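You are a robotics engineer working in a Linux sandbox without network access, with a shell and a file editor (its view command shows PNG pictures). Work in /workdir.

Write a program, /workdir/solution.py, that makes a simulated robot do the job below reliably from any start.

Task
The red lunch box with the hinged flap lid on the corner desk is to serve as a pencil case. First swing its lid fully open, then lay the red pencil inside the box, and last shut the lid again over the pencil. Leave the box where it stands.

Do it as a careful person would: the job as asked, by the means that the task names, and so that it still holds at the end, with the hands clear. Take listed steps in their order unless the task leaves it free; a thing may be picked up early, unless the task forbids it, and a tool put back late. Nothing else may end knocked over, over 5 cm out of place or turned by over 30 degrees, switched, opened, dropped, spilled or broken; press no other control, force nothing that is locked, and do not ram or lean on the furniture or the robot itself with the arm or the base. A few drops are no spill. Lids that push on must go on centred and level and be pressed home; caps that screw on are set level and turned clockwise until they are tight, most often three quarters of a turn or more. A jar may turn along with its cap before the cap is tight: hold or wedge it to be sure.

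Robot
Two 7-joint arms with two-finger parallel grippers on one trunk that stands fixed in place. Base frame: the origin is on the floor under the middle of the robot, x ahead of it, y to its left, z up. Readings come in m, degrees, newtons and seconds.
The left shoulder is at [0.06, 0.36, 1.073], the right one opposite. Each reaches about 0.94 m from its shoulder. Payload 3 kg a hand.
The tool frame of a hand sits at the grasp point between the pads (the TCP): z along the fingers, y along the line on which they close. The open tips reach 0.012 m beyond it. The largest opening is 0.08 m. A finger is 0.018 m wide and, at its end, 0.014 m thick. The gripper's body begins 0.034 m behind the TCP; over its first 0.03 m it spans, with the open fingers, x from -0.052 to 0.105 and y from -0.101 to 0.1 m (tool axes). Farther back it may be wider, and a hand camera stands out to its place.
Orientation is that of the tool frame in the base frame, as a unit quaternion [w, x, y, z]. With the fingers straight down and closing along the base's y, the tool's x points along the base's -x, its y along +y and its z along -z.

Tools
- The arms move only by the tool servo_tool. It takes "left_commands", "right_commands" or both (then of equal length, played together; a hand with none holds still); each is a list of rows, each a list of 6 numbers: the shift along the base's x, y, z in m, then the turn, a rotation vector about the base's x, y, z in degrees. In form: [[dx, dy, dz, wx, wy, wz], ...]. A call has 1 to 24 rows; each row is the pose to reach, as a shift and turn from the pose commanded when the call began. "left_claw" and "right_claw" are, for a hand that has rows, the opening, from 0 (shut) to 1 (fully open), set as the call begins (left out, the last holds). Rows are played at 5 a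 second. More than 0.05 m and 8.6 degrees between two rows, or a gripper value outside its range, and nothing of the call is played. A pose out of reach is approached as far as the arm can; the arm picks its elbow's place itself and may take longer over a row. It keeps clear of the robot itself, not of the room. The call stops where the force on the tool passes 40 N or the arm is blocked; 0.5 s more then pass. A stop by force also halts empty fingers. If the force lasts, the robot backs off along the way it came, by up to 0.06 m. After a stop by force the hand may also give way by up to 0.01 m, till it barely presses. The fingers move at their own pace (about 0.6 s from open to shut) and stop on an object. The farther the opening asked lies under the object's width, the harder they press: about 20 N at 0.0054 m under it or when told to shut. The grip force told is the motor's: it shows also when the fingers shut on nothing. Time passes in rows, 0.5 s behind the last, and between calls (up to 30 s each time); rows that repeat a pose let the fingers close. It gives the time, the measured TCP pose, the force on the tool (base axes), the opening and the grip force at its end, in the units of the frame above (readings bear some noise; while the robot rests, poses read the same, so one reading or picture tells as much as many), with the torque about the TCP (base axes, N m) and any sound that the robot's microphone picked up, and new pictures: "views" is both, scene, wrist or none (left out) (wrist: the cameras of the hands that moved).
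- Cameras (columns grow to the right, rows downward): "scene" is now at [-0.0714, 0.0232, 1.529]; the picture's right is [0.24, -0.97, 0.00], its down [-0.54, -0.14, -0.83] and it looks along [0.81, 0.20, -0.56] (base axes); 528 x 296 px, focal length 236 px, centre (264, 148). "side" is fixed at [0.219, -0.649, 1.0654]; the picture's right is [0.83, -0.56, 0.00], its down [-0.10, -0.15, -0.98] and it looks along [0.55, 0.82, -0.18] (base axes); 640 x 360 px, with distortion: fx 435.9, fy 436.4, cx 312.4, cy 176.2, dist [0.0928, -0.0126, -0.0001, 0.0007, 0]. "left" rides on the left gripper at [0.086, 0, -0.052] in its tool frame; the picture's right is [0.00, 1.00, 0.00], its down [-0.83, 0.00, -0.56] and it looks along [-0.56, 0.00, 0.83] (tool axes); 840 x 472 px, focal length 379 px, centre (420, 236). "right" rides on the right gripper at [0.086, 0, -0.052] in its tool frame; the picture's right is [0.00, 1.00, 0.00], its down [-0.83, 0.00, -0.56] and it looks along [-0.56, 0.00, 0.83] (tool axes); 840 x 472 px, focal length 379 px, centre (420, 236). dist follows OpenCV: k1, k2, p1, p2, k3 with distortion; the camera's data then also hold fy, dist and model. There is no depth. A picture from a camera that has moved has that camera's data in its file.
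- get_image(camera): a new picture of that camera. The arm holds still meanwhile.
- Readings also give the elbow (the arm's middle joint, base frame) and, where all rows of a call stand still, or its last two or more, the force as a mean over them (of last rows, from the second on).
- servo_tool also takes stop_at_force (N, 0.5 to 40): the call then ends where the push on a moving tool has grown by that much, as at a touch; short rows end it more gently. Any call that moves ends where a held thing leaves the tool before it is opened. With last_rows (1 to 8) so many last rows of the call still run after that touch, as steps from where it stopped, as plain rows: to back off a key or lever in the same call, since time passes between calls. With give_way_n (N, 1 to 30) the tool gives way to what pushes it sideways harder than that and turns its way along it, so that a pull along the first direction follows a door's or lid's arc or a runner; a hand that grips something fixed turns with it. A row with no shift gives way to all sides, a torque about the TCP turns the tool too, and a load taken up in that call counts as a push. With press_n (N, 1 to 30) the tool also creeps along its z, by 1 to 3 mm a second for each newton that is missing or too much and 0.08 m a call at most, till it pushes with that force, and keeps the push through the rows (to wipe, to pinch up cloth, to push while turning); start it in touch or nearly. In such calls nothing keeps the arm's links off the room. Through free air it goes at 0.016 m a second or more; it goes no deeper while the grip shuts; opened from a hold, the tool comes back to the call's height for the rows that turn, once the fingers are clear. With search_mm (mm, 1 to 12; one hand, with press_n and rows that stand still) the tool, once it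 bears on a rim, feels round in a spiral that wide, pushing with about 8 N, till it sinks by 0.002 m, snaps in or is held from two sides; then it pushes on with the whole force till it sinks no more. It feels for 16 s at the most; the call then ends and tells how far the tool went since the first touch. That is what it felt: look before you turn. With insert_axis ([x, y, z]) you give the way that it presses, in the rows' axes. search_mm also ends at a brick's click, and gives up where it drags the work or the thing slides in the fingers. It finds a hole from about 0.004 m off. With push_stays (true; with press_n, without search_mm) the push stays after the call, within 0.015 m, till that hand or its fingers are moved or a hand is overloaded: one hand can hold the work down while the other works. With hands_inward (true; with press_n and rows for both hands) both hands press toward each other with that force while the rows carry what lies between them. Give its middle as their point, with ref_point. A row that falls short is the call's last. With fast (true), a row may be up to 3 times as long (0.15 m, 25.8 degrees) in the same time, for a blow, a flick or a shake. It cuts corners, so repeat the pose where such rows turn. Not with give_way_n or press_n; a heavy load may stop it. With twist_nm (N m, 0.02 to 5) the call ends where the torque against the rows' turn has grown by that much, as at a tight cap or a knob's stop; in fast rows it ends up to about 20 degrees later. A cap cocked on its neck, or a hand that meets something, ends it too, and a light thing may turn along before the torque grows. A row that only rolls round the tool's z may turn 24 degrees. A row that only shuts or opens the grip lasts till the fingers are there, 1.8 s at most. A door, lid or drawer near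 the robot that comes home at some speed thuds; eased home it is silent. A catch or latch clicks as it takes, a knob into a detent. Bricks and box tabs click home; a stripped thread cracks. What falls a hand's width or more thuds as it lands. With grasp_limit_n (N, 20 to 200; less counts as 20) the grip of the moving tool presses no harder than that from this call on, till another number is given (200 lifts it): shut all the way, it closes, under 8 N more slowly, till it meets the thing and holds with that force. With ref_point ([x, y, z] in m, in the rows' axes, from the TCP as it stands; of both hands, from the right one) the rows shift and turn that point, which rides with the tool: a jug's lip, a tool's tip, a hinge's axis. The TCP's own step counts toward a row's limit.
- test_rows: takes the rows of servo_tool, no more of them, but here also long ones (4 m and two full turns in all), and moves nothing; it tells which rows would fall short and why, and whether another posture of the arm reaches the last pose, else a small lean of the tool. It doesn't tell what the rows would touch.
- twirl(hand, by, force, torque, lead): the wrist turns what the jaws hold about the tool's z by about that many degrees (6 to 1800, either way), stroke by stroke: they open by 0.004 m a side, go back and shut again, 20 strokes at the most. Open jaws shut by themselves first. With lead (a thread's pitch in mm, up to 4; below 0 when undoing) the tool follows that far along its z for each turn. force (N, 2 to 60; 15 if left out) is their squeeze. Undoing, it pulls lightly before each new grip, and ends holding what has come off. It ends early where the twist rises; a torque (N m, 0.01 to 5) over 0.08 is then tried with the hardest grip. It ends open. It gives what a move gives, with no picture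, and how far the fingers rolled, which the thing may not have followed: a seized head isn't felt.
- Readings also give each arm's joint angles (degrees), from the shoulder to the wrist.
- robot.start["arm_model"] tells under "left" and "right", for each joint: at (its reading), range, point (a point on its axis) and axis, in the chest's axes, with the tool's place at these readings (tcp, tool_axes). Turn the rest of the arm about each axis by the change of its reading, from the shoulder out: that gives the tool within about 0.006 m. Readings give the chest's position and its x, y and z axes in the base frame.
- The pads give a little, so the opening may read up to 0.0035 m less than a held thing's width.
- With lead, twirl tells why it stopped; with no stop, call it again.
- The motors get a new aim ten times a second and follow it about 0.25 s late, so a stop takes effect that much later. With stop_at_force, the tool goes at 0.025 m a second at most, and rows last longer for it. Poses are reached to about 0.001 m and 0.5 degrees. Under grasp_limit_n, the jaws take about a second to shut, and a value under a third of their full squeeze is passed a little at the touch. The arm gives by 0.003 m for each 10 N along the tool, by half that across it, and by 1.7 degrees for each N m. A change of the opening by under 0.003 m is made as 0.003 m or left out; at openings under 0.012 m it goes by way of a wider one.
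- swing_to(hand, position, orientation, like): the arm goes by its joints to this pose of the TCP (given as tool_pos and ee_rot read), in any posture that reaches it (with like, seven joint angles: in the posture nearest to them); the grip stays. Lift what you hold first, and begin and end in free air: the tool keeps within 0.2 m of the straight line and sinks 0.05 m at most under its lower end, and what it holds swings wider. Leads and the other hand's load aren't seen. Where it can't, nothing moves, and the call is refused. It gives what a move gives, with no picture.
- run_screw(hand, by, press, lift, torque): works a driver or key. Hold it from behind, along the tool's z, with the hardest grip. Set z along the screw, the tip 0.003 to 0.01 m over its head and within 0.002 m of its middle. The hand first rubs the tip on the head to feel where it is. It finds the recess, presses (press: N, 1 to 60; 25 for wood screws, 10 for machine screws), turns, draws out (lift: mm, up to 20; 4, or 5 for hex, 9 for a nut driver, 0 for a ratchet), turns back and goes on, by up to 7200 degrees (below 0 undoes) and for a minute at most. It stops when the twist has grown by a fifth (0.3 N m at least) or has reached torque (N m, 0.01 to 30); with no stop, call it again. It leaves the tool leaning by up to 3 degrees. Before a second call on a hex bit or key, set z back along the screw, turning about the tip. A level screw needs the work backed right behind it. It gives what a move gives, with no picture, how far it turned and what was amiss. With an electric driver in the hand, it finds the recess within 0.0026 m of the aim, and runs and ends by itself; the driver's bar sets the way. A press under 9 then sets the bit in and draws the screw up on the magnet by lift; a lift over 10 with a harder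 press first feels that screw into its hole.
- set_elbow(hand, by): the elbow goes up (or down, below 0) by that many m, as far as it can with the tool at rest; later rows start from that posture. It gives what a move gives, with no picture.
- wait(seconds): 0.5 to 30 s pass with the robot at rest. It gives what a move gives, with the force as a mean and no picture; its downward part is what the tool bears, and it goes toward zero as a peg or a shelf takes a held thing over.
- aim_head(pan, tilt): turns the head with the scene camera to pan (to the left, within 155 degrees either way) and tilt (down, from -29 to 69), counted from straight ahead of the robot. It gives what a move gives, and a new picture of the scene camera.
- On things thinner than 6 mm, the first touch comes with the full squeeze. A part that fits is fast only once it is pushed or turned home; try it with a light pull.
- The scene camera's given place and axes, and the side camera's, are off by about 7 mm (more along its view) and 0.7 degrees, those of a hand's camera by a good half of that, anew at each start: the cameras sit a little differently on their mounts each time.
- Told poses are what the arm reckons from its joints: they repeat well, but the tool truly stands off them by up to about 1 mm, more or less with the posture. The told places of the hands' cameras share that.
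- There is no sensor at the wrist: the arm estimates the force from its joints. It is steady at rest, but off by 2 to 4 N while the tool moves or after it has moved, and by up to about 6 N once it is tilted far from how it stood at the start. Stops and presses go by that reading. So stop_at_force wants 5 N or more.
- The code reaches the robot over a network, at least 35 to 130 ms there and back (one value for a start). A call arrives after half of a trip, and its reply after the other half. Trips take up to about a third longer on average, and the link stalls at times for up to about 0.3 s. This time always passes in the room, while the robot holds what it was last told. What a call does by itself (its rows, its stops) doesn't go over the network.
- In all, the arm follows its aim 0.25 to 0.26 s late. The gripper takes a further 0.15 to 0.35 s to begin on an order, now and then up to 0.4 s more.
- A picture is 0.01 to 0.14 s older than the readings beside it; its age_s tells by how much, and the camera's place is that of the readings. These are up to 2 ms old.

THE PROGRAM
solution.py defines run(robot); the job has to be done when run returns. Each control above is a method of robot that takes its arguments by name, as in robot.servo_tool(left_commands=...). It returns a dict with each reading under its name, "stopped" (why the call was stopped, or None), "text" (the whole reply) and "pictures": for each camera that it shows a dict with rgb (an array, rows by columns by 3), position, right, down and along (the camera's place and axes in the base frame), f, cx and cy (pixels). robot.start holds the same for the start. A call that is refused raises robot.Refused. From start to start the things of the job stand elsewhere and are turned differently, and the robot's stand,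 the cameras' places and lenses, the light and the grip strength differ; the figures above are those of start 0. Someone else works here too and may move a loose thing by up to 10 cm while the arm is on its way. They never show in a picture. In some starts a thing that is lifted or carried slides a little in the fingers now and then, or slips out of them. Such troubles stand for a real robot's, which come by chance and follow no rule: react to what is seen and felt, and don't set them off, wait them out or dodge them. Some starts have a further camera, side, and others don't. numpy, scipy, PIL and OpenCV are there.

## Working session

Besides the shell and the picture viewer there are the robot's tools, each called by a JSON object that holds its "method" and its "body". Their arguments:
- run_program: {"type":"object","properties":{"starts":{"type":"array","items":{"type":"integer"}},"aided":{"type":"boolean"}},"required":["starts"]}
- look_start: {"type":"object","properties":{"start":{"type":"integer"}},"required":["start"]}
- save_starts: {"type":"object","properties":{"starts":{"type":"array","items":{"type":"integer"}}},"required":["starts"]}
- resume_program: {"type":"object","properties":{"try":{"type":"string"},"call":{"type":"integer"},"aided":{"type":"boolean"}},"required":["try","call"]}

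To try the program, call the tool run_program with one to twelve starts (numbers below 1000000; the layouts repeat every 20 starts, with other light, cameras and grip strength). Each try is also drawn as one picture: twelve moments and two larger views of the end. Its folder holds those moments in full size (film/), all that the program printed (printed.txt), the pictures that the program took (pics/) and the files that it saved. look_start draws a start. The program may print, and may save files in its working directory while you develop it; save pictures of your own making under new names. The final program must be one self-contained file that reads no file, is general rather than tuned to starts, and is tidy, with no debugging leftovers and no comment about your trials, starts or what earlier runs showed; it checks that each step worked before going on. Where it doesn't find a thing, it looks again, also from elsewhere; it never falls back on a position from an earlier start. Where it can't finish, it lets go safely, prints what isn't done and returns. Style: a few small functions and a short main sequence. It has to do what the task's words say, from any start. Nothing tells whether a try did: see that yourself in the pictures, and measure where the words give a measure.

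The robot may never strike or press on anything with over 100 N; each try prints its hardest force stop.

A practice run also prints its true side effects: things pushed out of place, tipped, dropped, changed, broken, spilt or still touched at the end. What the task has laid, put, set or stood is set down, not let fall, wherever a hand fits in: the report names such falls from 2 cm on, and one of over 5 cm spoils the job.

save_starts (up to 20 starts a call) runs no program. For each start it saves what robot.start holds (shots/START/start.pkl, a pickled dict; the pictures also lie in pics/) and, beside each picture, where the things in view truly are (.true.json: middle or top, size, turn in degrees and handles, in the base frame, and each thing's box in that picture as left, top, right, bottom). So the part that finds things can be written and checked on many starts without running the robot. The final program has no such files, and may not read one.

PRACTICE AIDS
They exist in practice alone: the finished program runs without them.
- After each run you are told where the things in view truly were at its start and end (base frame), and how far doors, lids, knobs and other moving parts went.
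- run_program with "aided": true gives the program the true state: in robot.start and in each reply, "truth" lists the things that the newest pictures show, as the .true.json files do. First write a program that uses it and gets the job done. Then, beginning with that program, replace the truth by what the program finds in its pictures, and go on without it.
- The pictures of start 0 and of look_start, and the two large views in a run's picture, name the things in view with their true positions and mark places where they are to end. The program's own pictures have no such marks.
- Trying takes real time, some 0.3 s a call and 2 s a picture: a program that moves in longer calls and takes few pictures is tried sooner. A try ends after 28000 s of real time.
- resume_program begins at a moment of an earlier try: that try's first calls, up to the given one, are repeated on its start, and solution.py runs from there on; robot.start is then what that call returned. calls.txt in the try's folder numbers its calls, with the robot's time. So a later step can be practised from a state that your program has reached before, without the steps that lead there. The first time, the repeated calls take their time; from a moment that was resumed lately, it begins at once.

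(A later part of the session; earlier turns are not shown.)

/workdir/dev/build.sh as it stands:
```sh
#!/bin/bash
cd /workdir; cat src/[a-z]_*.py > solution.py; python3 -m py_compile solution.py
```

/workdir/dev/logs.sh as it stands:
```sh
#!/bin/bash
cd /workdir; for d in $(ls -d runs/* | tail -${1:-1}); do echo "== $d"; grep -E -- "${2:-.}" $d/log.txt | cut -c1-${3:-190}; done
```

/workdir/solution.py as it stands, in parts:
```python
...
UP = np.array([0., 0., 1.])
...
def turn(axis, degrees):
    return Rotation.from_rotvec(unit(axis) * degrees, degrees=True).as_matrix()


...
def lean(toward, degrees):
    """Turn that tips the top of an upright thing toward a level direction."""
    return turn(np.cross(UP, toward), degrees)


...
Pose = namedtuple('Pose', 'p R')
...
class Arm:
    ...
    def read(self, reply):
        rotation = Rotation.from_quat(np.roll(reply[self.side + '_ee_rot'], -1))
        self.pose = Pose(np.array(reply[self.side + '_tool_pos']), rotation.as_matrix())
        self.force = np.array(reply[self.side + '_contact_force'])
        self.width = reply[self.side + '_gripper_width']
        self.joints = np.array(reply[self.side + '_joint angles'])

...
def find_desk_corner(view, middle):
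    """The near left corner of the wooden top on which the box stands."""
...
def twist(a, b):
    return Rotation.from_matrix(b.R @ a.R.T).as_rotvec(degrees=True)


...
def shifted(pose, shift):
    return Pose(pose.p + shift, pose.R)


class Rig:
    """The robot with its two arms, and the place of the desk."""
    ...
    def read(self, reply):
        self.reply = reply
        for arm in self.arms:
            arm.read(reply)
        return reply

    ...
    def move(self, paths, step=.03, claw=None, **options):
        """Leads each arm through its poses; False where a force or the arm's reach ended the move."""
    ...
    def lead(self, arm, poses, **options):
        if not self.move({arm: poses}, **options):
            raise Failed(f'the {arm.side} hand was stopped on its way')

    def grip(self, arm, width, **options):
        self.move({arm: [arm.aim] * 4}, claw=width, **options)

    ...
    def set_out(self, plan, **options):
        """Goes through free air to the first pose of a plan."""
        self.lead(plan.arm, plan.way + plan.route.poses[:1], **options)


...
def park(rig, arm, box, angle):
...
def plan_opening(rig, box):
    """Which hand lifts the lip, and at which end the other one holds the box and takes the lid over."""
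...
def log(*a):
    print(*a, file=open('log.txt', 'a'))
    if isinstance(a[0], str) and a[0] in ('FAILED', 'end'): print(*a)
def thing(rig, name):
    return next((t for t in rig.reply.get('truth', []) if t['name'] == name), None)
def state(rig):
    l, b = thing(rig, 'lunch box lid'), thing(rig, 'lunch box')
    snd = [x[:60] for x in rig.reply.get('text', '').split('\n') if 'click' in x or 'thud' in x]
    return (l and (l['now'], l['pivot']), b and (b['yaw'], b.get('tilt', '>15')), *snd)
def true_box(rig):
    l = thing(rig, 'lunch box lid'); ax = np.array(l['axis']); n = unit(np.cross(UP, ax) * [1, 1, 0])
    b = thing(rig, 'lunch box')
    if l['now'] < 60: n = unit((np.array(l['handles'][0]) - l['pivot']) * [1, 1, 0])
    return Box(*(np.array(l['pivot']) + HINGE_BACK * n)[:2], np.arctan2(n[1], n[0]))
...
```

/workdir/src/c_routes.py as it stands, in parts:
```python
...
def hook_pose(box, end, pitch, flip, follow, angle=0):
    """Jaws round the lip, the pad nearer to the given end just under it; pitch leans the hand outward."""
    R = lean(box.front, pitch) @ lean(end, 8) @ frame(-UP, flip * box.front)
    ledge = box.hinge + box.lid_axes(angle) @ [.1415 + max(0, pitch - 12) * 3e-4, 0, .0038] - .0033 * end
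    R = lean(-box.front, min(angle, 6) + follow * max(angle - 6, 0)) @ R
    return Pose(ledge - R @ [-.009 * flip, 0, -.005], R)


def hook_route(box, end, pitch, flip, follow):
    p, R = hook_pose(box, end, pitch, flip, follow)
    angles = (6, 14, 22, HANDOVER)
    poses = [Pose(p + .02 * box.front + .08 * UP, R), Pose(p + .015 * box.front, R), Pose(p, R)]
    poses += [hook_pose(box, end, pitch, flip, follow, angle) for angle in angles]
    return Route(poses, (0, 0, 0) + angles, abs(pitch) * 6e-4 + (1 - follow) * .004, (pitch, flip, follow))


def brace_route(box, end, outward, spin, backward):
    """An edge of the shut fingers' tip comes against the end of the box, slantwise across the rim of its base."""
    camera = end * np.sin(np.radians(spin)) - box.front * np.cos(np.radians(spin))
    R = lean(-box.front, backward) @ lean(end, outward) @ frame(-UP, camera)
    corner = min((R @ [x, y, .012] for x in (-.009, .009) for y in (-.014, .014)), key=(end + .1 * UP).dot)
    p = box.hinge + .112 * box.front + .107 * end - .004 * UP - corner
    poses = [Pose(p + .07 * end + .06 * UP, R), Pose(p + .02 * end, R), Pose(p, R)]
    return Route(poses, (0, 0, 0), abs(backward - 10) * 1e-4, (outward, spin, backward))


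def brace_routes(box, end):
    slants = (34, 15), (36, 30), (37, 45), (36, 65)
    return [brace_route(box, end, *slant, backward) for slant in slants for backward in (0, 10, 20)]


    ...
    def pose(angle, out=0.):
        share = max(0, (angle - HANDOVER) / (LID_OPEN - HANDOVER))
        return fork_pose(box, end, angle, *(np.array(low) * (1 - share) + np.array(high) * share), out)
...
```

```bash
cd /workdir; bash dev/logs.sh 1 '^[^p]|plan'
```

```text
== runs/057_start11
y5 11 0 A [18.  0. -3.] [-1.1 -0.4 -0.6] H [-17.  -2.   2.] [ 3.6 -2.6 -3.4] (8.0, 0)
y5 11 4 A [17. -1. -2.] [-1.4 -0.3 -4.2] H [-17.  -2.   2.] [ 3.8 -2.8 -3.4] (8.0, 0)
y5 11 8 A [16. -0. -0.] [-1.6 -0.9 -7.5] H [-16.  -2.   3.] [ 4.6 -2.7 -3.3] (8.0, 0)
y10 11 0 A [16. -2. -2.] [-1.1 -0.1 -0.5] H [-16.  -0.   4.] [ 4.3 -2.2 -3.5] (9.0, 0)
y10 11 4 A [15. -3. -2.] [-1.7 -0.4 -3.5] H [-16.  -0.   4.] [ 4.4 -2.1 -3.3] (9.0, 0)
y10 11 8 A [14. -3. -0.] [-1.8 -0.8 -7.8] H [-16.  -0.   3.] [ 4.7 -2.  -3.6] (9.0, 0)
y15 11 0 A [17. -1. -3.] [-1.4 -0.2 -0.1] H [-14.  -1.   1.] [ 4.6 -2.6 -3.4] (9.0, 0)
y15 11 4 A [16. -0. -2.] [-2.  -0.5 -4.3] H [-13.  -0.   0.] [ 4.8 -2.5 -3.5] (10.0, 0)
y15 11 8 A [16. -1. -1.] [-2.4 -0.7 -7.9] H [-13.  -1.   1.] [ 4.9 -2.4 -3.4] (10.0, 0)
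inner20 11 0 A [17.  1. -0.] [-1.2 -0.4 -0.2] H [-14.  -1.   3.] [ 3.9 -2.7 -3.5] (9.0, 0)
inner20 11 4 A [15.  0.  2.] [-1.2 -1.  -2.6] H [-14.  -1.   2.] [ 4.2 -2.6 -3.6] (10.0, 0)
inner20 11 8 A [14.  1.  1.] [-1.7 -0.1 -8. ] H [-13.  -1.   2.] [ 4.3 -2.5 -3.5] (10.0, 0)
face on lip 11 0 A [16.  1.  1.] [-1.1 -0.7  0.6] H [-17.  -1.   1.] [ 3.5 -3.2 -5.3] (10.0, 0)
face on lip 11 4 A [17.  0.  4.] [-1.8 -1.3 -1.7] H [-16.  -2.   0.] [ 3.3 -3.3 -5.3] (10.0, 0)
face on lip 11 8 A [17. -1.  2.] [-2.  -1.2 -6.9] H [-14.  -2.  -0.] [ 3.8 -3.  -5.5] (10.0, 0)
outer edge on lip 11 0 A [16. -0.  1.] [-2.7 -0.9  0.5] H [-14.   1.   1.] [ 4.3 -2.1 -4.7] (10.0, 0)
outer edge on lip 11 4 A [16.  0.  7.] [-2.7 -1.4 -0.3] H [-14.   1.   1.] [ 4.2 -2.1 -4.6] (10.0, 0)
outer edge on lip 11 8 A [13. -2. 11.] [-3.  -1.4 -2.7] H [-14.   1.   1.] [ 4.1 -2.2 -4.6] (10.0, 0)
inner edge on lip 11 0 A [17.  2. -1.] [-1.8 -0.   0.1] H [-16.  -1.   3.] [ 2.9 -3.6 -3.5] (8.0, 0)
inner edge on lip 11 4 A [18.  3.  4.] [-1.8 -0.7 -0.6] H [-17.  -0.   4.] [ 2.9 -3.9 -3.3] (8.0, 0)
inner edge on lip 11 8 A [17.  3.  5.] [-2.3 -1.2 -4.1] H [-15.  -2.   4.] [ 3.  -4.1 -3.5] (7.0, 0)
body on lip 11 0 A [19. -1. -0.] [-0.7 -1.  -0.1] H [-17.   1.   2.] [ 3.3 -2.6 -4.2] (9.0, 0)
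body on lip 11 4 A [18. -2.  4.] [-0.6 -1.5 -2.1] H [-16.   0.   2.] [ 3.2 -2.9 -4.1] (9.0, 0)
body on lip 11 8 A [18.  1.  9.] [-0.7 -2.  -2.6] H [-16.   0.   2.] [ 3.2 -2.9 -3.8] (9.0, 0)
```

```bash
cd /workdir; python3 - <<'EOF'
s=open('src/c_routes.py').read()
s=s.replace("R = lean(box.front, pitch) @ lean(end, 8) @","R = lean(box.front, pitch) @ lean(end, 12) @")
s=s.replace("[.1415 + max(0, pitch - 12) * 3e-4, 0, .0038]","[.1415, 0, .0064]")
s=s.replace("abs(pitch) * 6e-4","abs(pitch - 8) * 6e-4")
s=s.replace(".112 * box.front + .107 * end - .004 * UP",".106 * box.front + .104 * end - .005 * UP")
s=s.replace("slants = (34, 15), (36, 30), (37, 45), (36, 65)","slants = (36, 15), (38, 30), (40, 45), (46, 20), (48, 40)")
open('src/c_routes.py','w').write(s)
EOF
cat > dev/e43.py <<'EOF'
def run(robot):
    rig = Rig(robot); box = true_box(rig)
    rig.corner = find_desk_corner(robot.start['pictures']['scene'], box.middle)
    for arm in rig.arms: park(rig, arm, box, 0)
    box = true_box(rig)
    score, end, hook, brace = plan_opening(rig, box)
    lifter, holder = hook.arm, brace.arm; B = np.array([box.front, end, UP])
    log('plan', lifter.side, np.round(end, 2), round(hook.score, 3), hook.route.note, round(brace.score, 3), brace.route.note)
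    rig.set_out(hook, claw=.08)
    rig.lead(lifter, hook.route.poses[1:2], step=.02)
    rig.lead(lifter, hook.route.poses[2:3], step=.004)
    rig.grip(lifter, .05, grasp_limit_n=200)
    log('grip', lifter.width, rig.reply[lifter.side + '_finger_force'], state(rig))
    rig.set_out(brace, claw=0)
    rig.lead(holder, brace.route.poses[1:2], step=.02)
    h0, l0 = holder.force.copy(), lifter.force.copy(); t0 = np.array(rig.reply[lifter.side + '_wrist_torque'])
    rig.move({holder: brace.route.poses[2:3]}, step=.004)
    seat, spot = hook.route.poses[2], brace.route.poses[2]
    push, rise, roll, axis = np.zeros(3), 0, 0, np.cross(UP, end)
    for k, H in enumerate((7, 13, 18, 22, 25, 27, 29, 30, 30, 30, 30, 30, 30)):
        load = (holder.force - h0 - (lifter.force - l0) * [1, 1, 0]) * [.5, .5, 1]
        push += np.clip((H * (end - .3 * box.front + .7 * UP) - load) * 5e-4, -.004, .004)
        rise += np.clip(.0015 + .0004 * k - (lifter.pose.p - seat.p)[2], -.002, .003)
        roll -= twist(seat, lifter.pose) @ axis
        goals = {holder: [shifted(spot, -push)], lifter: [Pose(seat.p + push * [1, 1, 0] + rise * UP, turn(axis, roll) @ seat.R)]}
        any(rig.move(goals, step=.0012) for _ in range(3))
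        t = np.array(rig.reply[lifter.side + '_wrist_torque']) - t0
        log(H, 'H', np.round(B @ (holder.force - h0)), np.round(B @ (holder.pose.p - spot.p) * 1e3), 'L', np.round(B @ (lifter.force - l0)), np.round(B @ t, 1), np.round(B @ (lifter.pose.p - seat.p) * 1e3), round(roll, 1), lifter.width, state(rig)[0][0], state(rig)[1])
        if thing(rig, 'lunch box lid')['now'] > 1.5 or lifter.width < .052: break
    rig.move({holder: [spot], lifter: [hook_pose(box, end, *hook.route.note, 3)]}, step=.003)
    rig.move({holder: brace.route.poses[1::-1]}); rig.grip(lifter, .08); rig.move({lifter: hook.route.poses[1::-1]})
    log('end', state(rig))
EOF
bash dev/build.sh; cat dev/e43.py >> solution.py
```

```text
(no output)
```

{"method": "run_program", "body": {"starts": [6,11,13,15,4], "aided": true}}

```text
start 6: the program ran to its end; ended at 48 s after 24 calls; force stops 0; side effects: fleece is still touched; picture: runs/058_start6/film.png
truly, at the start (base frame, m): lunch box lid middle [0.635, -0.111, 0.797], turned to -0.0 degrees (shut 0.0, open 105.0); pencil middle [0.602, 0.185, 0.734], turned 76.0 degrees; circuit sketch middle [0.607, 0.114, 0.73], its own corners [[0.499, 0.132, 0.73], [0.581, 0.008, 0.73], [0.714, 0.096, 0.73], [0.633, 0.22, 0.73]], 100% lying open; mug cover middle [0.865, 0.129, 0.834], turned 0.0 degrees; memory card box middle [0.719, 0.281, 0.741], turned 20.0 degrees; coaster middle [0.719, 0.281, 0.732], turned 0.0 degrees; mug middle [0.847, 0.132, 0.773], turned 170.0 degrees; test wire middle [0.834, 0.134, 0.731]; lunch box middle [0.638, -0.112, 0.752], turned -104.0 degrees; timing sketch middle [0.662, -0.118, 0.73], its own corners [[0.641, -0.271, 0.73], [0.791, -0.202, 0.73], [0.682, 0.034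, 0.73], [0.533, -0.035, 0.731]], 100% lying open
truly, at the end (base frame, m): lunch box lid middle [0.636, -0.119, 0.801], turned to 2.6 degrees (shut 0.0, open 105.0); pencil middle [0.602, 0.185, 0.734], turned 76.0 degrees; lunch box middle [0.637, -0.119, 0.752], turned -105.0 degrees; timing sketch middle [0.662, -0.119, 0.73], its own corners [[0.641, -0.272, 0.73], [0.791, -0.203, 0.73], [0.683, 0.033, 0.73], [0.533, -0.035, 0.731]], 100% lying open; circuit sketch middle [0.607, 0.114, 0.73], its own corners [[0.499, 0.132, 0.73], [0.581, 0.008, 0.73], [0.714, 0.096, 0.73], [0.633, 0.22, 0.73]], 100% lying open; fleece wrap middle [0.761, -0.508, 0.784], its own corners [[1.062, -0.589, 0.776], [0.585, -0.237, 0.658], [0.711, -0.497, 0.407], [0.955, -0.624, 0.597]], 18% lying open; pen middle [0.871, -0.25, 0.734], turned 0.0 degrees; test wire middle [0.834, 0.134, 0.731]; mug cover middle [0.865, 0.129, 0.834], turned 0.0 degrees; mug middle [0.847, 0.132, 0.773], turned 170.0 degrees; memory card box middle [0.719, 0.281, 0.741], turned 20.0 degrees; coaster middle [0.719, 0.281, 0.732], turned 0.0 degrees
truly, parts that move: lunch box lid turns from 0 (shut) to 105 (open) degrees: -0 at the start, -0 to 2.6 on the way, 2.6 at the end; office chair seat turns from 0 (shut) to 360 (open) degrees: -0 at the start, -0 to -0 on the way, -0 at the end
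end ((2.6, [0.706, -0.137, 0.775]), (-105.0, 0))

start 11: the program ran to its end; ended at 115 s after 41 calls; force stops 21, the hardest at 45 N; side effects: none; picture: runs/058_start11/film.png
truly, at the start (base frame, m): lunch box lid middle [0.677, -0.123, 0.797], turned to -0.0 degrees (shut 0.0, open 105.0); pencil middle [0.76, 0.134, 0.734], turned 123.0 degrees; circuit sketch middle [0.657, 0.114, 0.73], its own corners [[0.549, 0.132, 0.73], [0.631, 0.008, 0.73], [0.764, 0.096, 0.73], [0.683, 0.22, 0.73]], 100% lying open; fleece wrap middle [0.82, -0.511, 0.79], its own corners [[1.117, -0.591, 0.765], [0.635, -0.237, 0.658], [0.739, -0.497, 0.42], [1.018, -0.633, 0.594]], 17% lying open; memory card box middle [0.769, 0.281, 0.741], turned 20.0 degrees; lunch box middle [0.677, -0.12, 0.752], turned 6.0 degrees; coaster middle [0.769, 0.281, 0.732], turned 0.0 degrees
truly, at the end (base frame, m): lunch box lid middle [0.67, -0.142, 0.797], turned to -0.0 degrees (shut 0.0, open 105.0); pencil middle [0.76, 0.134, 0.734], turned 123.0 degrees; lunch box middle [0.67, -0.139, 0.752], turned 4.0 degrees; timing sketch middle [0.702, -0.105, 0.73], its own corners [[0.694, -0.259, 0.73], [0.838, -0.178, 0.73], [0.71, 0.048, 0.73], [0.566, -0.033, 0.731]], 100% lying open; pen middle [0.921, -0.25, 0.734], turned 0.0 degrees; fleece wrap middle [0.82, -0.511, 0.79], its own corners [[1.117, -0.591, 0.765], [0.635, -0.237, 0.658], [0.739, -0.498, 0.42], [1.018, -0.633, 0.594]], 17% lying open; circuit sketch middle [0.657, 0.114, 0.73], its own corners [[0.549, 0.132, 0.73], [0.631, 0.008, 0.73], [0.764, 0.096, 0.73], [0.683, 0.22, 0.73]], 100% lying open; mug cover middle [0.915, 0.129, 0.834], turned 0.0 degrees; test wire middle [0.884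, 0.134, 0.731]; mug middle [0.897, 0.132, 0.773], turned 170.0 degrees
truly, parts that move: lunch box lid turns from 0 (shut) to 105 (open) degrees: -0 at the start, -0 to 0.1 on the way, -0 at the end; office chair seat turns from 0 (shut) to 360 (open) degrees: -0 at the start, -0 to -0 on the way, -0 at the end
end ((-0.0, [0.665, -0.068, 0.775]), (4.0, 0))

start 13: the program ran to its end; ended at 46 s after 26 calls; force stops 0; side effects: none; picture: runs/058_start13/film.png
truly, at the start (base frame, m): lunch box lid middle [0.771, -0.162, 0.797], turned to -0.0 degrees (shut 0.0, open 105.0); pencil middle [0.767, 0.085, 0.734], turned -50.0 degrees; circuit sketch middle [0.707, 0.064, 0.73], its own corners [[0.599, 0.082, 0.73], [0.681, -0.042, 0.73], [0.814, 0.046, 0.73], [0.733, 0.17, 0.731]], 100% lying open; memory card box middle [0.819, 0.231, 0.741], turned 20.0 degrees
truly, at the end (base frame, m): lunch box lid middle [0.761, -0.167, 0.797], turned to -0.0 degrees (shut 0.0, open 105.0); pencil middle [0.767, 0.085, 0.734], turned -50.0 degrees; lunch box middle [0.762, -0.165, 0.752], turned -10.0 degrees; timing sketch middle [0.761, -0.167, 0.73], its own corners [[0.74, -0.32, 0.73], [0.89, -0.252, 0.73], [0.782, -0.015, 0.73], [0.632, -0.083, 0.731]], 100% lying open; pen middle [0.971, -0.3, 0.734], turned 0.0 degrees; circuit sketch middle [0.707, 0.064, 0.73], its own corners [[0.599, 0.082, 0.73], [0.681, -0.042, 0.73], [0.814, 0.046, 0.73], [0.733, 0.17, 0.731]], 100% lying open; fleece wrap middle [0.87, -0.561, 0.79], its own corners [[1.167, -0.641, 0.765], [0.685, -0.287, 0.658], [0.789, -0.549, 0.42], [1.068, -0.683, 0.594]], 17% lying open; mug cover middle [0.965, 0.079, 0.834], turned 0.0 degrees; test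 wire middle [0.934, 0.084, 0.731]; mug middle [0.947, 0.082, 0.773], turned 170.0 degrees
truly, parts that move: lunch box lid turns from 0 (shut) to 105 (open) degrees: -0 at the start, -0 to 0.5 on the way, -0 at the end; office chair seat turns from 0 (shut) to 360 (open) degrees: -0 at the start, -0 to -0 on the way, -0 at the end
end ((-0.0, [0.774, -0.095, 0.775]), (-10.0, 0))

start 15: the program ran to its end; ended at 48 s after 21 calls; force stops 1, the hardest at 40 N; side effects: none; picture: runs/058_start15/film.png
truly, at the start (base frame, m): lunch box lid middle [0.709, -0.141, 0.797], turned to -0.0 degrees (shut 0.0, open 105.0); pencil middle [0.654, 0.193, 0.734], turned -94.0 degrees; circuit sketch middle [0.657, 0.114, 0.73], its own corners [[0.549, 0.132, 0.73], [0.631, 0.008, 0.73], [0.764, 0.096, 0.73], [0.683, 0.22, 0.73]], 100% lying open
truly, at the end (base frame, m): lunch box lid middle [0.702, -0.137, 0.801], turned to 2.6 degrees (shut 0.0, open 105.0); pencil middle [0.654, 0.193, 0.734], turned -94.0 degrees; circuit sketch middle [0.657, 0.114, 0.73], its own corners [[0.549, 0.132, 0.73], [0.631, 0.008, 0.73], [0.764, 0.096, 0.73], [0.683, 0.22, 0.73]], 100% lying open; timing sketch middle [0.711, -0.116, 0.73], its own corners [[0.691, -0.269, 0.73], [0.84, -0.199, 0.73], [0.73, 0.036, 0.73], [0.581, -0.034, 0.731]], 100% lying open; lunch box middle [0.7, -0.138, 0.752], turned 113.0 degrees; pen middle [0.921, -0.25, 0.734], turned 0.0 degrees; test wire middle [0.884, 0.134, 0.731]; mug cover middle [0.915, 0.129, 0.834], turned 0.0 degrees; mug middle [0.897, 0.132, 0.773], turned 170.0 degrees; memory card box middle [0.769, 0.281, 0.741], turned 20.0 degrees; coaster middle [0.769, 0.281, 0.732], turned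 0.0 degrees; fleece wrap middle [0.82, -0.511, 0.79], its own corners [[1.117, -0.591, 0.765], [0.635, -0.237, 0.658], [0.739, -0.497, 0.42], [1.018, -0.633, 0.594]], 17% lying open; keyboard middle [1.225, -0.034, 0.741], turned 0.0 degrees
truly, parts that move: lunch box lid turns from 0 (shut) to 105 (open) degrees: -0 at the start, -0 to 6.8 on the way, 2.6 at the end; office chair seat turns from 0 (shut) to 360 (open) degrees: -0 at the start, -0 to -0 on the way, -0 at the end
end ((2.6, [0.635, -0.165, 0.775]), (113.0, 0))

start 4: the program ran to its end; ended at 49 s after 26 calls; force stops 0; side effects: none; picture: runs/058_start4/film.png
truly, at the start (base frame, m): lunch box lid middle [0.786, -0.193, 0.797], turned to -0.0 degrees (shut 0.0, open 105.0); pencil middle [0.761, 0.075, 0.734], turned 92.0 degrees; circuit sketch middle [0.707, 0.064, 0.73], its own corners [[0.599, 0.082, 0.73], [0.681, -0.042, 0.73], [0.814, 0.046, 0.73], [0.733, 0.17, 0.731]], 100% lying open; memory card box middle [0.819, 0.231, 0.741], turned 20.0 degrees
truly, at the end (base frame, m): lunch box lid middle [0.776, -0.186, 0.797], turned to -0.0 degrees (shut 0.0, open 105.0); pencil middle [0.761, 0.075, 0.734], turned 92.0 degrees; circuit sketch middle [0.707, 0.064, 0.73], its own corners [[0.599, 0.082, 0.73], [0.681, -0.042, 0.73], [0.814, 0.046, 0.73], [0.733, 0.17, 0.731]], 100% lying open; lunch box middle [0.779, -0.185, 0.752], turned -77.0 degrees; timing sketch middle [0.761, -0.167, 0.73], its own corners [[0.742, -0.319, 0.73], [0.891, -0.249, 0.73], [0.78, -0.014, 0.73], [0.631, -0.084, 0.731]], 100% lying open; test wire middle [0.934, 0.084, 0.731]; mug cover middle [0.965, 0.079, 0.834], turned 0.0 degrees; mug middle [0.947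, 0.082, 0.773], turned 170.0 degrees; memory card box middle [0.819, 0.231, 0.741], turned 20.0 degrees; coaster middle [0.819, 0.231, 0.732], turned 0.0 degrees; pen middle [0.971, -0.3, 0.734], turned 0.0 degrees; fleece wrap middle [0.87, -0.561, 0.79], its own corners [[1.167, -0.641, 0.765], [0.685, -0.287, 0.658], [0.789, -0.547, 0.42], [1.068, -0.683, 0.594]], 17% lying open
truly, parts that move: lunch box lid turns from 0 (shut) to 105 (open) degrees: -0 at the start, -0 to 0.8 on the way, -0 at the end
end ((-0.0, [0.848, -0.169, 0.775]), (-77.0, 0))
```

```bash
cd /workdir; bash dev/logs.sh 5 '^[^p]|plan' 150
```

```text
== runs/058_start11
plan right [-0.99 -0.11  0.  ] 0.01 (8, 1, 1) 0.005 (38, 30, 20)
grip 0.0607 21.2 ((-0.0, [0.668, -0.048, 0.775]), (6.0, 0))
7 H [-3.  8.  3.] [ 1.  0. -1.] L [ 2. -7. -2.] [ 0.3 -0.  -0.3] [ 1.  1. -0.] -0.5 0.0597 0.0 (6.0, 0)
13 H [-6. 15.  8.] [ 3. -0. -2.] L [  5. -15.  -7.] [ 0.9 -0.1 -0.2] [2. 2. 1.] -1.4 0.0598 0.1 (6.0, 1)
18 H [-6. 17. 10.] [ 3. -0. -2.] L [  6. -17.  -8.] [ 0.9 -0.1 -0.2] [3. 3. 2.] -2.1 0.0598 0.1 (6.0, 1)
22 H [-7. 22. 13.] [ 4. -1. -4.] L [  7. -22. -10.] [ 1.1 -0.1 -0.3] [3. 4. 2.] -2.8 0.0614 0.1 (6.0, 1)
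25 H [-9. 26. 19.] [ 4. -1. -5.] L [  7. -25. -12.] [ 1.   0.  -0.4] [3. 5. 3.] -2.5 0.0615 0.1 (6.0, 1)
27 H [-9. 29. 17.] [ 5. -1. -5.] L [  8. -25. -13.] [ 0.7  0.1 -0.5] [4. 5. 3.] -2.4 0.0615 0.1 (6.0, 1)
   !! stopped in row 2 (left hand): the force on the tool passed its limit at 40 N (the readings are from after the stop); the commanded pose is now t
   !! stopped in row 17 (left hand): the force on the tool passed its limit at 41 N (the readings are from after the stop); the commanded pose is now 
   !! stopped in row 16 (left hand): the force on the tool passed its limit at 40 N (the readings are from after the stop); the commanded pose is now 
29 H [-2.  8.  1.] [ 6.  1. -4.] L [ 2. -8. -6.] [0.3 0.2 0. ] [6. 3. 5.] -2.3 0.0597 0.0 (4.0, 3)
   !! stopped in row 15 (left hand): the force on the tool passed its limit at 40 N (the readings are from after the stop); the commanded pose is now 
   !! stopped in row 16 (left hand): the force on the tool passed its limit at 44 N (the readings are from after the stop); the commanded pose is now 
   !! stopped in row 15 (left hand): the force on the tool passed its limit at 40 N (the readings are from after the stop); the commanded pose is now 
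30 H [-2.  6.  1.] [ 9.  1. -5.] L [ 2. -5. -4.] [ 0.1 -0.  -0.2] [8. 4. 6.] -3.1 0.0598 0.0 (4.0, 3)
   !! stopped in row 15 (left hand): the force on the tool passed its limit at 43 N (the readings are from after the stop); the commanded pose is now 
   !! stopped in row 14 (left hand): the force on the tool passed its limit at 41 N (the readings are from after the stop); the commanded pose is now 
   !! stopped in row 15 (left hand): the force on the tool passed its limit at 44 N (the readings are from after the stop); the commanded pose is now 
30 H [-2.  6.  2.] [10. -1. -7.] L [-0. -7. -5.] [ 0.3  0.4 -0.4] [8. 2. 7.] -3.6 0.0598 0.0 (4.0, 3)
   !! stopped in row 14 (left hand): the force on the tool passed its limit at 44 N (the readings are from after the stop); the commanded pose is now 
   !! stopped in row 15 (left hand): the force on the tool passed its limit at 45 N (the readings are from after the stop); the commanded pose is now 
   !! stopped in row 13 (left hand): the force on the tool passed its limit at 41 N (the readings are from after the stop); the commanded pose is now 
30 H [-2.  7.  1.] [11. -1. -9.] L [ 0. -7. -6.] [ 0.1  0.2 -0.4] [10.  3.  7.] -4.1 0.06 0.0 (3.0, 3)
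   !! stopped in row 14 (left hand): the force on the tool passed its limit at 40 N (the readings are from after the stop); the commanded pose is now 
   !! stopped in row 13 (left hand): the force on the tool passed its limit at 40 N (the readings are from after the stop); the commanded pose is now 
   !! stopped in row 15 (left hand): the force on the tool passed its limit at 40 N (the readings are from after the stop); the commanded pose is now 
30 H [-2.  5.  1.] [ 13.  -1. -12.] L [ 1. -6. -4.] [-0.   0.2 -0.1] [12.  3.  7.] -4.6 0.0597 0.0 (3.0, 3)
   !! stopped in row 13 (left hand): the force on the tool passed its limit at 40 N (the readings are from after the stop); the commanded pose is now 
   !! stopped in row 15 (left hand): the force on the tool passed its limit at 41 N (the readings are from after the stop); the commanded pose is now 
   !! stopped in row 16 (left hand): the force on the tool passed its limit at 41 N (the readings are from after the stop); the commanded pose is now 
30 H [-1.  2. -0.] [ 16.  -5. -14.] L [ 0. -1. -4.] [-0.1  0.  -0.2] [12.  7.  6.] -5.3 0.0598 0.0 (-1.0, 3)
   !! stopped in row 15 (left hand): the force on the tool passed its limit at 40 N (the readings are from after the stop); the commanded pose is now 
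   !! stopped in row 16 (left hand): the force on the tool passed its limit at 41 N (the readings are from after the stop); the commanded pose is now 
   !! stopped in row 16 (left hand): the force on the tool passed its limit at 40 N (the readings are from after the stop); the commanded pose is now 
30 H [-1.  1.  0.] [ 17. -11. -16.] L [ 1. -2. -4.] [-0.2 -0.  -0.1] [12.  8.  6.] -5.1 0.0602 0.0 (-3.0, 3)
end ((-0.0, [0.665, -0.068, 0.775]), (4.0, 0))
== runs/058_start13
plan right [-0.98  0.18 -0.  ] 0.01 (8, 1, 1) 0.009 (36, 15, 20)
grip 0.0587 31.5 ((-0.0, [0.784, -0.088, 0.776]), (-11.0, 1))
7 H [-3.  8.  3.] [ 1. -0. -1.] L [ 1. -8. -1.] [ 0.4  0.  -0.3] [ 1. -0.  0.] -0.8 0.0581 0.0 (-11.0, 1)
13 H [-6. 15.  8.] [ 2. -1. -1.] L [  3. -16.  -6.] [ 0.9  0.1 -0.4] [2. 0. 0.] -1.9 0.0582 0.1 (-12.0, 1)
18 H [-6. 17. 11.] [ 3. -1. -2.] L [  4. -18.  -9.] [ 1.   0.4 -0.2] [2. 0. 0.] -2.7 0.0584 0.1 (-12.0, 1)
22 H [-10.  24.  16.] [ 4. -2. -2.] L [  7. -23. -15.] [ 1.2  0.4 -0.2] [4. 1. 2.] -2.6 0.0584 0.1 (-12.0, 2)
25 H [-9. 24. 16.] [ 4. -2. -2.] L [  7. -24. -15.] [ 1.3  0.5 -0.2] [4. 2. 2.] -2.9 0.0584 0.2 (-12.0, 2)
27 H [-9. 28. 20.] [ 4. -3. -2.] L [  8. -27. -17.] [ 1.5  0.3 -0.4] [5. 2. 3.] -3.4 0.0586 0.2 (-12.0, 2)
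29 H [-10.  30.  20.] [ 5. -3. -2.] L [  7. -29. -17.] [ 1.5  0.5 -0.6] [5. 3. 4.] -3.8 0.059 0.3 (-13.0, 2)
30 H [-10.  29.  21.] [ 5. -3. -2.] L [  8. -29. -17.] [ 1.5  0.4 -0.6] [5. 2. 5.] -3.8 0.059 0.3 (-12.0, 2)
30 H [-10.  30.  21.] [ 5. -3. -3.] L [  7. -30. -17.] [ 1.5  0.3 -0.4] [5. 3. 5.] -3.8 0.0592 0.3 (-12.0, 2)
30 H [-10.  30.  20.] [ 5. -3. -3.] L [  7. -30. -17.] [ 1.5  0.3 -0.4] [5. 3. 5.] -4.0 0.0592 0.3 (-12.0, 2)
30 H [-11.  31.  22.] [ 6. -4. -4.] L [  9. -31. -18.] [ 1.6  0.3 -0.5] [5. 3. 6.] -4.0 0.0595 0.5 (-12.0, 2)
30 H [-8. 28. 20.] [ 5. -3. -4.] L [  7. -29. -18.] [ 1.6  0.5 -0.5] [5. 3. 5.] -4.3 0.0597 0.5 (-12.0, 2)
30 H [-10.  30.  20.] [ 6. -4. -4.] L [  9. -29. -17.] [ 2.   0.4 -0.3] [5. 3. 7.] -3.8 0.0597 0.5 (-12.0, 3)
end ((-0.0, [0.774, -0.095, 0.775]), (-10.0, 0))
== runs/058_start15
plan right [-0.33  0.94  0.  ] 0.001 (0, 1, 1) 0.011 (38, 30, 10)
grip 0.0585 31.6 ((-0.0, [0.638, -0.168, 0.777]), (111.0, 1))
7 H [-5.  6.  2.] [ 0. -2. -2.] L [ 4. -5. -4.] [-0.8 -0.2 -0.1] [-1. -2.  0.] -0.7 0.0581 0.0 (111.0, 1)
13 H [-7. 11.  6.] [ 1. -3. -3.] L [  4. -11.  -6.] [-1.2 -0.1 -0. ] [-1. -2. -0.] -1.9 0.0581 0.0 (111.0, 1)
18 H [-9. 19. 10.] [ 2. -5. -5.] L [  7. -18. -11.] [-1.4 -0.1  0.1] [-1. -2. -0.] -2.5 0.0582 0.1 (110.0, 1)
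22 H [-9. 21. 14.] [ 1. -5. -5.] L [  8. -21. -15.] [-1.6 -0.2  0. ] [-1. -2. -0.] -3.3 0.0583 0.1 (111.0, 1)
25 H [-10.  25.  18.] [ 1. -6. -5.] L [  9. -23. -18.] [-1.7 -0.3 -0. ] [-1. -2.  2.] -3.6 0.0584 0.2 (111.0, 1)
   !! stopped in row 3 (left hand): the force on the tool passed its limit at 40 N (the readings are from after the stop); the commanded pose is now t
27 H [-6. 31. 11.] [  2.  -5. -10.] L [  2. -29.  -3.] [-2.2 -0.2  0.7] [ 2. -1. 14.] -4.3 0.0578 6.8 (113.0, 0)
end ((2.6, [0.635, -0.165, 0.775]), (113.0, 0))
== runs/058_start4
plan right [-0.23  0.97 -0.  ] 0.011 (8, 1, 1) 0.015 (36, 15, 0)
grip 0.0597 34.6 ((-0.0, [0.858, -0.175, 0.776]), (-77.0, 1))
7 H [-3.  6.  2.] [-1.  1. -0.] L [ 1. -3. -1.] [ 0.5  0.2 -0. ] [-1. -1.  1.] -1.2 0.0581 -0.0 (-78.0, 2)
13 H [-2. 12.  5.] [-2. -1. -3.] L [ -1. -10.  -5.] [ 0.7  0.2 -0. ] [-1. -1. -1.] -2.0 0.0581 0.0 (-78.0, 1)
18 H [-6. 16.  7.] [-2. -2. -4.] L [  2. -15.  -8.] [ 0.8  0.2 -0.1] [-1. -1. -1.] -2.4 0.0585 0.1 (-78.0, 1)
22 H [-5. 21. 12.] [-3. -3. -5.] L [  3. -18. -13.] [ 1.1  0.3 -0.4] [-1. -1. -1.] -2.8 0.0585 0.1 (-79.0, 1)
25 H [-7. 26. 16.] [-4. -5. -5.] L [  6. -23. -14.] [ 1.2  0.2 -0.2] [-2. -0. -0.] -3.4 0.0585 0.1 (-79.0, 1)
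27 H [-7. 28. 19.] [-4. -5. -5.] L [  7. -25. -17.] [ 1.4  0.4 -0.2] [-2. -0.  1.] -3.5 0.0585 0.4 (-79.0, 1)
29 H [-9. 28. 18.] [-4. -5. -5.] L [  7. -26. -19.] [ 1.6  0.5 -0.2] [-3. -0.  3.] -4.1 0.0593 0.5 (-79.0, 2)
30 H [-9. 31. 20.] [-4. -6. -6.] L [  7. -28. -20.] [ 1.7  0.5 -0.2] [-3.  0.  4.] -4.2 0.0597 0.6 (-79.0, 2)
30 H [-10.  31.  20.] [-4. -6. -6.] L [ 10. -28. -19.] [ 1.6  0.5 -0.1] [-4.  0.  4.] -4.4 0.0597 0.6 (-79.0, 2)
30 H [-8. 31. 20.] [-4. -6. -7.] L [  8. -29. -20.] [ 1.6  0.5 -0.2] [-4.  0.  5.] -4.5 0.0597 0.7 (-79.0, 2)
30 H [-8. 31. 20.] [-4. -6. -7.] L [  8. -28. -20.] [ 1.6  0.5 -0.2] [-4.  0.  5.] -4.7 0.0597 0.7 (-79.0, 2)
30 H [-11.  30.  19.] [-4. -6. -8.] L [  9. -28. -20.] [ 1.7  0.6 -0.2] [-4.  0.  6.] -4.9 0.06 0.7 (-79.0, 2)
30 H [-9. 31. 19.] [ -3.  -7. -10.] L [  7. -29. -21.] [ 1.8  0.8 -0.3] [-4.  1.  7.] -4.7 0.06 0.8 (-79.0, 3)
end ((-0.0, [0.848, -0.169, 0.775]), (-77.0, 0))
== runs/058_start6
plan left [-0.25 -0.97  0.  ] 0.011 (8, 1, 1) 0.005 (36, 15, 0)
grip 0.0595 39.6 ((-0.0, [0.707, -0.131, 0.776]), (-104.0, 1))
7 H [-2.  6.  2.] [-0. -0. -1.] L [ 3. -6.  0.] [-0.4  0.1 -0. ] [-0. -0.  0.] -0.7 0.0588 -0.0 (-104.0, 1)
13 H [-5. 11.  7.] [-1. -1. -3.] L [  4. -12.  -5.] [-0.9  0.1  0. ] [-1. -0. -1.] -2.1 0.0588 0.0 (-104.0, 0)
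18 H [-4. 15. 12.] [-2. -3. -5.] L [  2. -14. -11.] [-1.2 -0.1  0.3] [-1. -1. -2.] -3.4 0.0588 0.1 (-103.0, 0)
22 H [-8. 20. 14.] [-2. -4. -5.] L [  6. -20. -14.] [-1.  -0.1  0.1] [-1. -0. -1.] -3.7 0.0588 0.1 (-103.0, 0)
25 H [-7. 23. 16.] [-3. -5. -5.] L [  5. -22. -18.] [-1.1 -0.1  0.3] [-2. -0. -1.] -4.2 0.0588 0.1 (-103.0, 0)
27 H [-9. 25. 17.] [-3. -5. -6.] L [  8. -28. -19.] [-1.3 -0.2  0.2] [-2. -0.  1.] -4.4 0.0588 0.1 (-103.0, 1)
29 H [-8. 28. 19.] [-3. -6. -7.] L [  5. -27. -21.] [-1.5 -0.2  0.2] [-2.  0.  3.] -4.8 0.059 0.8 (-102.0, 1)
30 H [-9. 29. 20.] [-4. -6. -7.] L [  8. -30. -22.] [-1.7 -0.3  0.2] [-3.  1.  4.] -4.9 0.059 0.9 (-102.0, 1)
30 H [-10.  29.  20.] [-3. -7. -8.] L [  9. -31. -21.] [-1.7 -0.5  0.2] [-3.  0.  4.] -5.5 0.059 1.1 (-102.0, 1)
30 H [-9. 29. 16.] [ -3.  -7. -10.] L [  7. -31. -19.] [-1.5 -0.7  0.3] [-3.  1.  6.] -5.5 0.0593 2.1 (-102.0, 1)
end ((2.6, [0.706, -0.137, 0.775]), (-105.0, 0))
```

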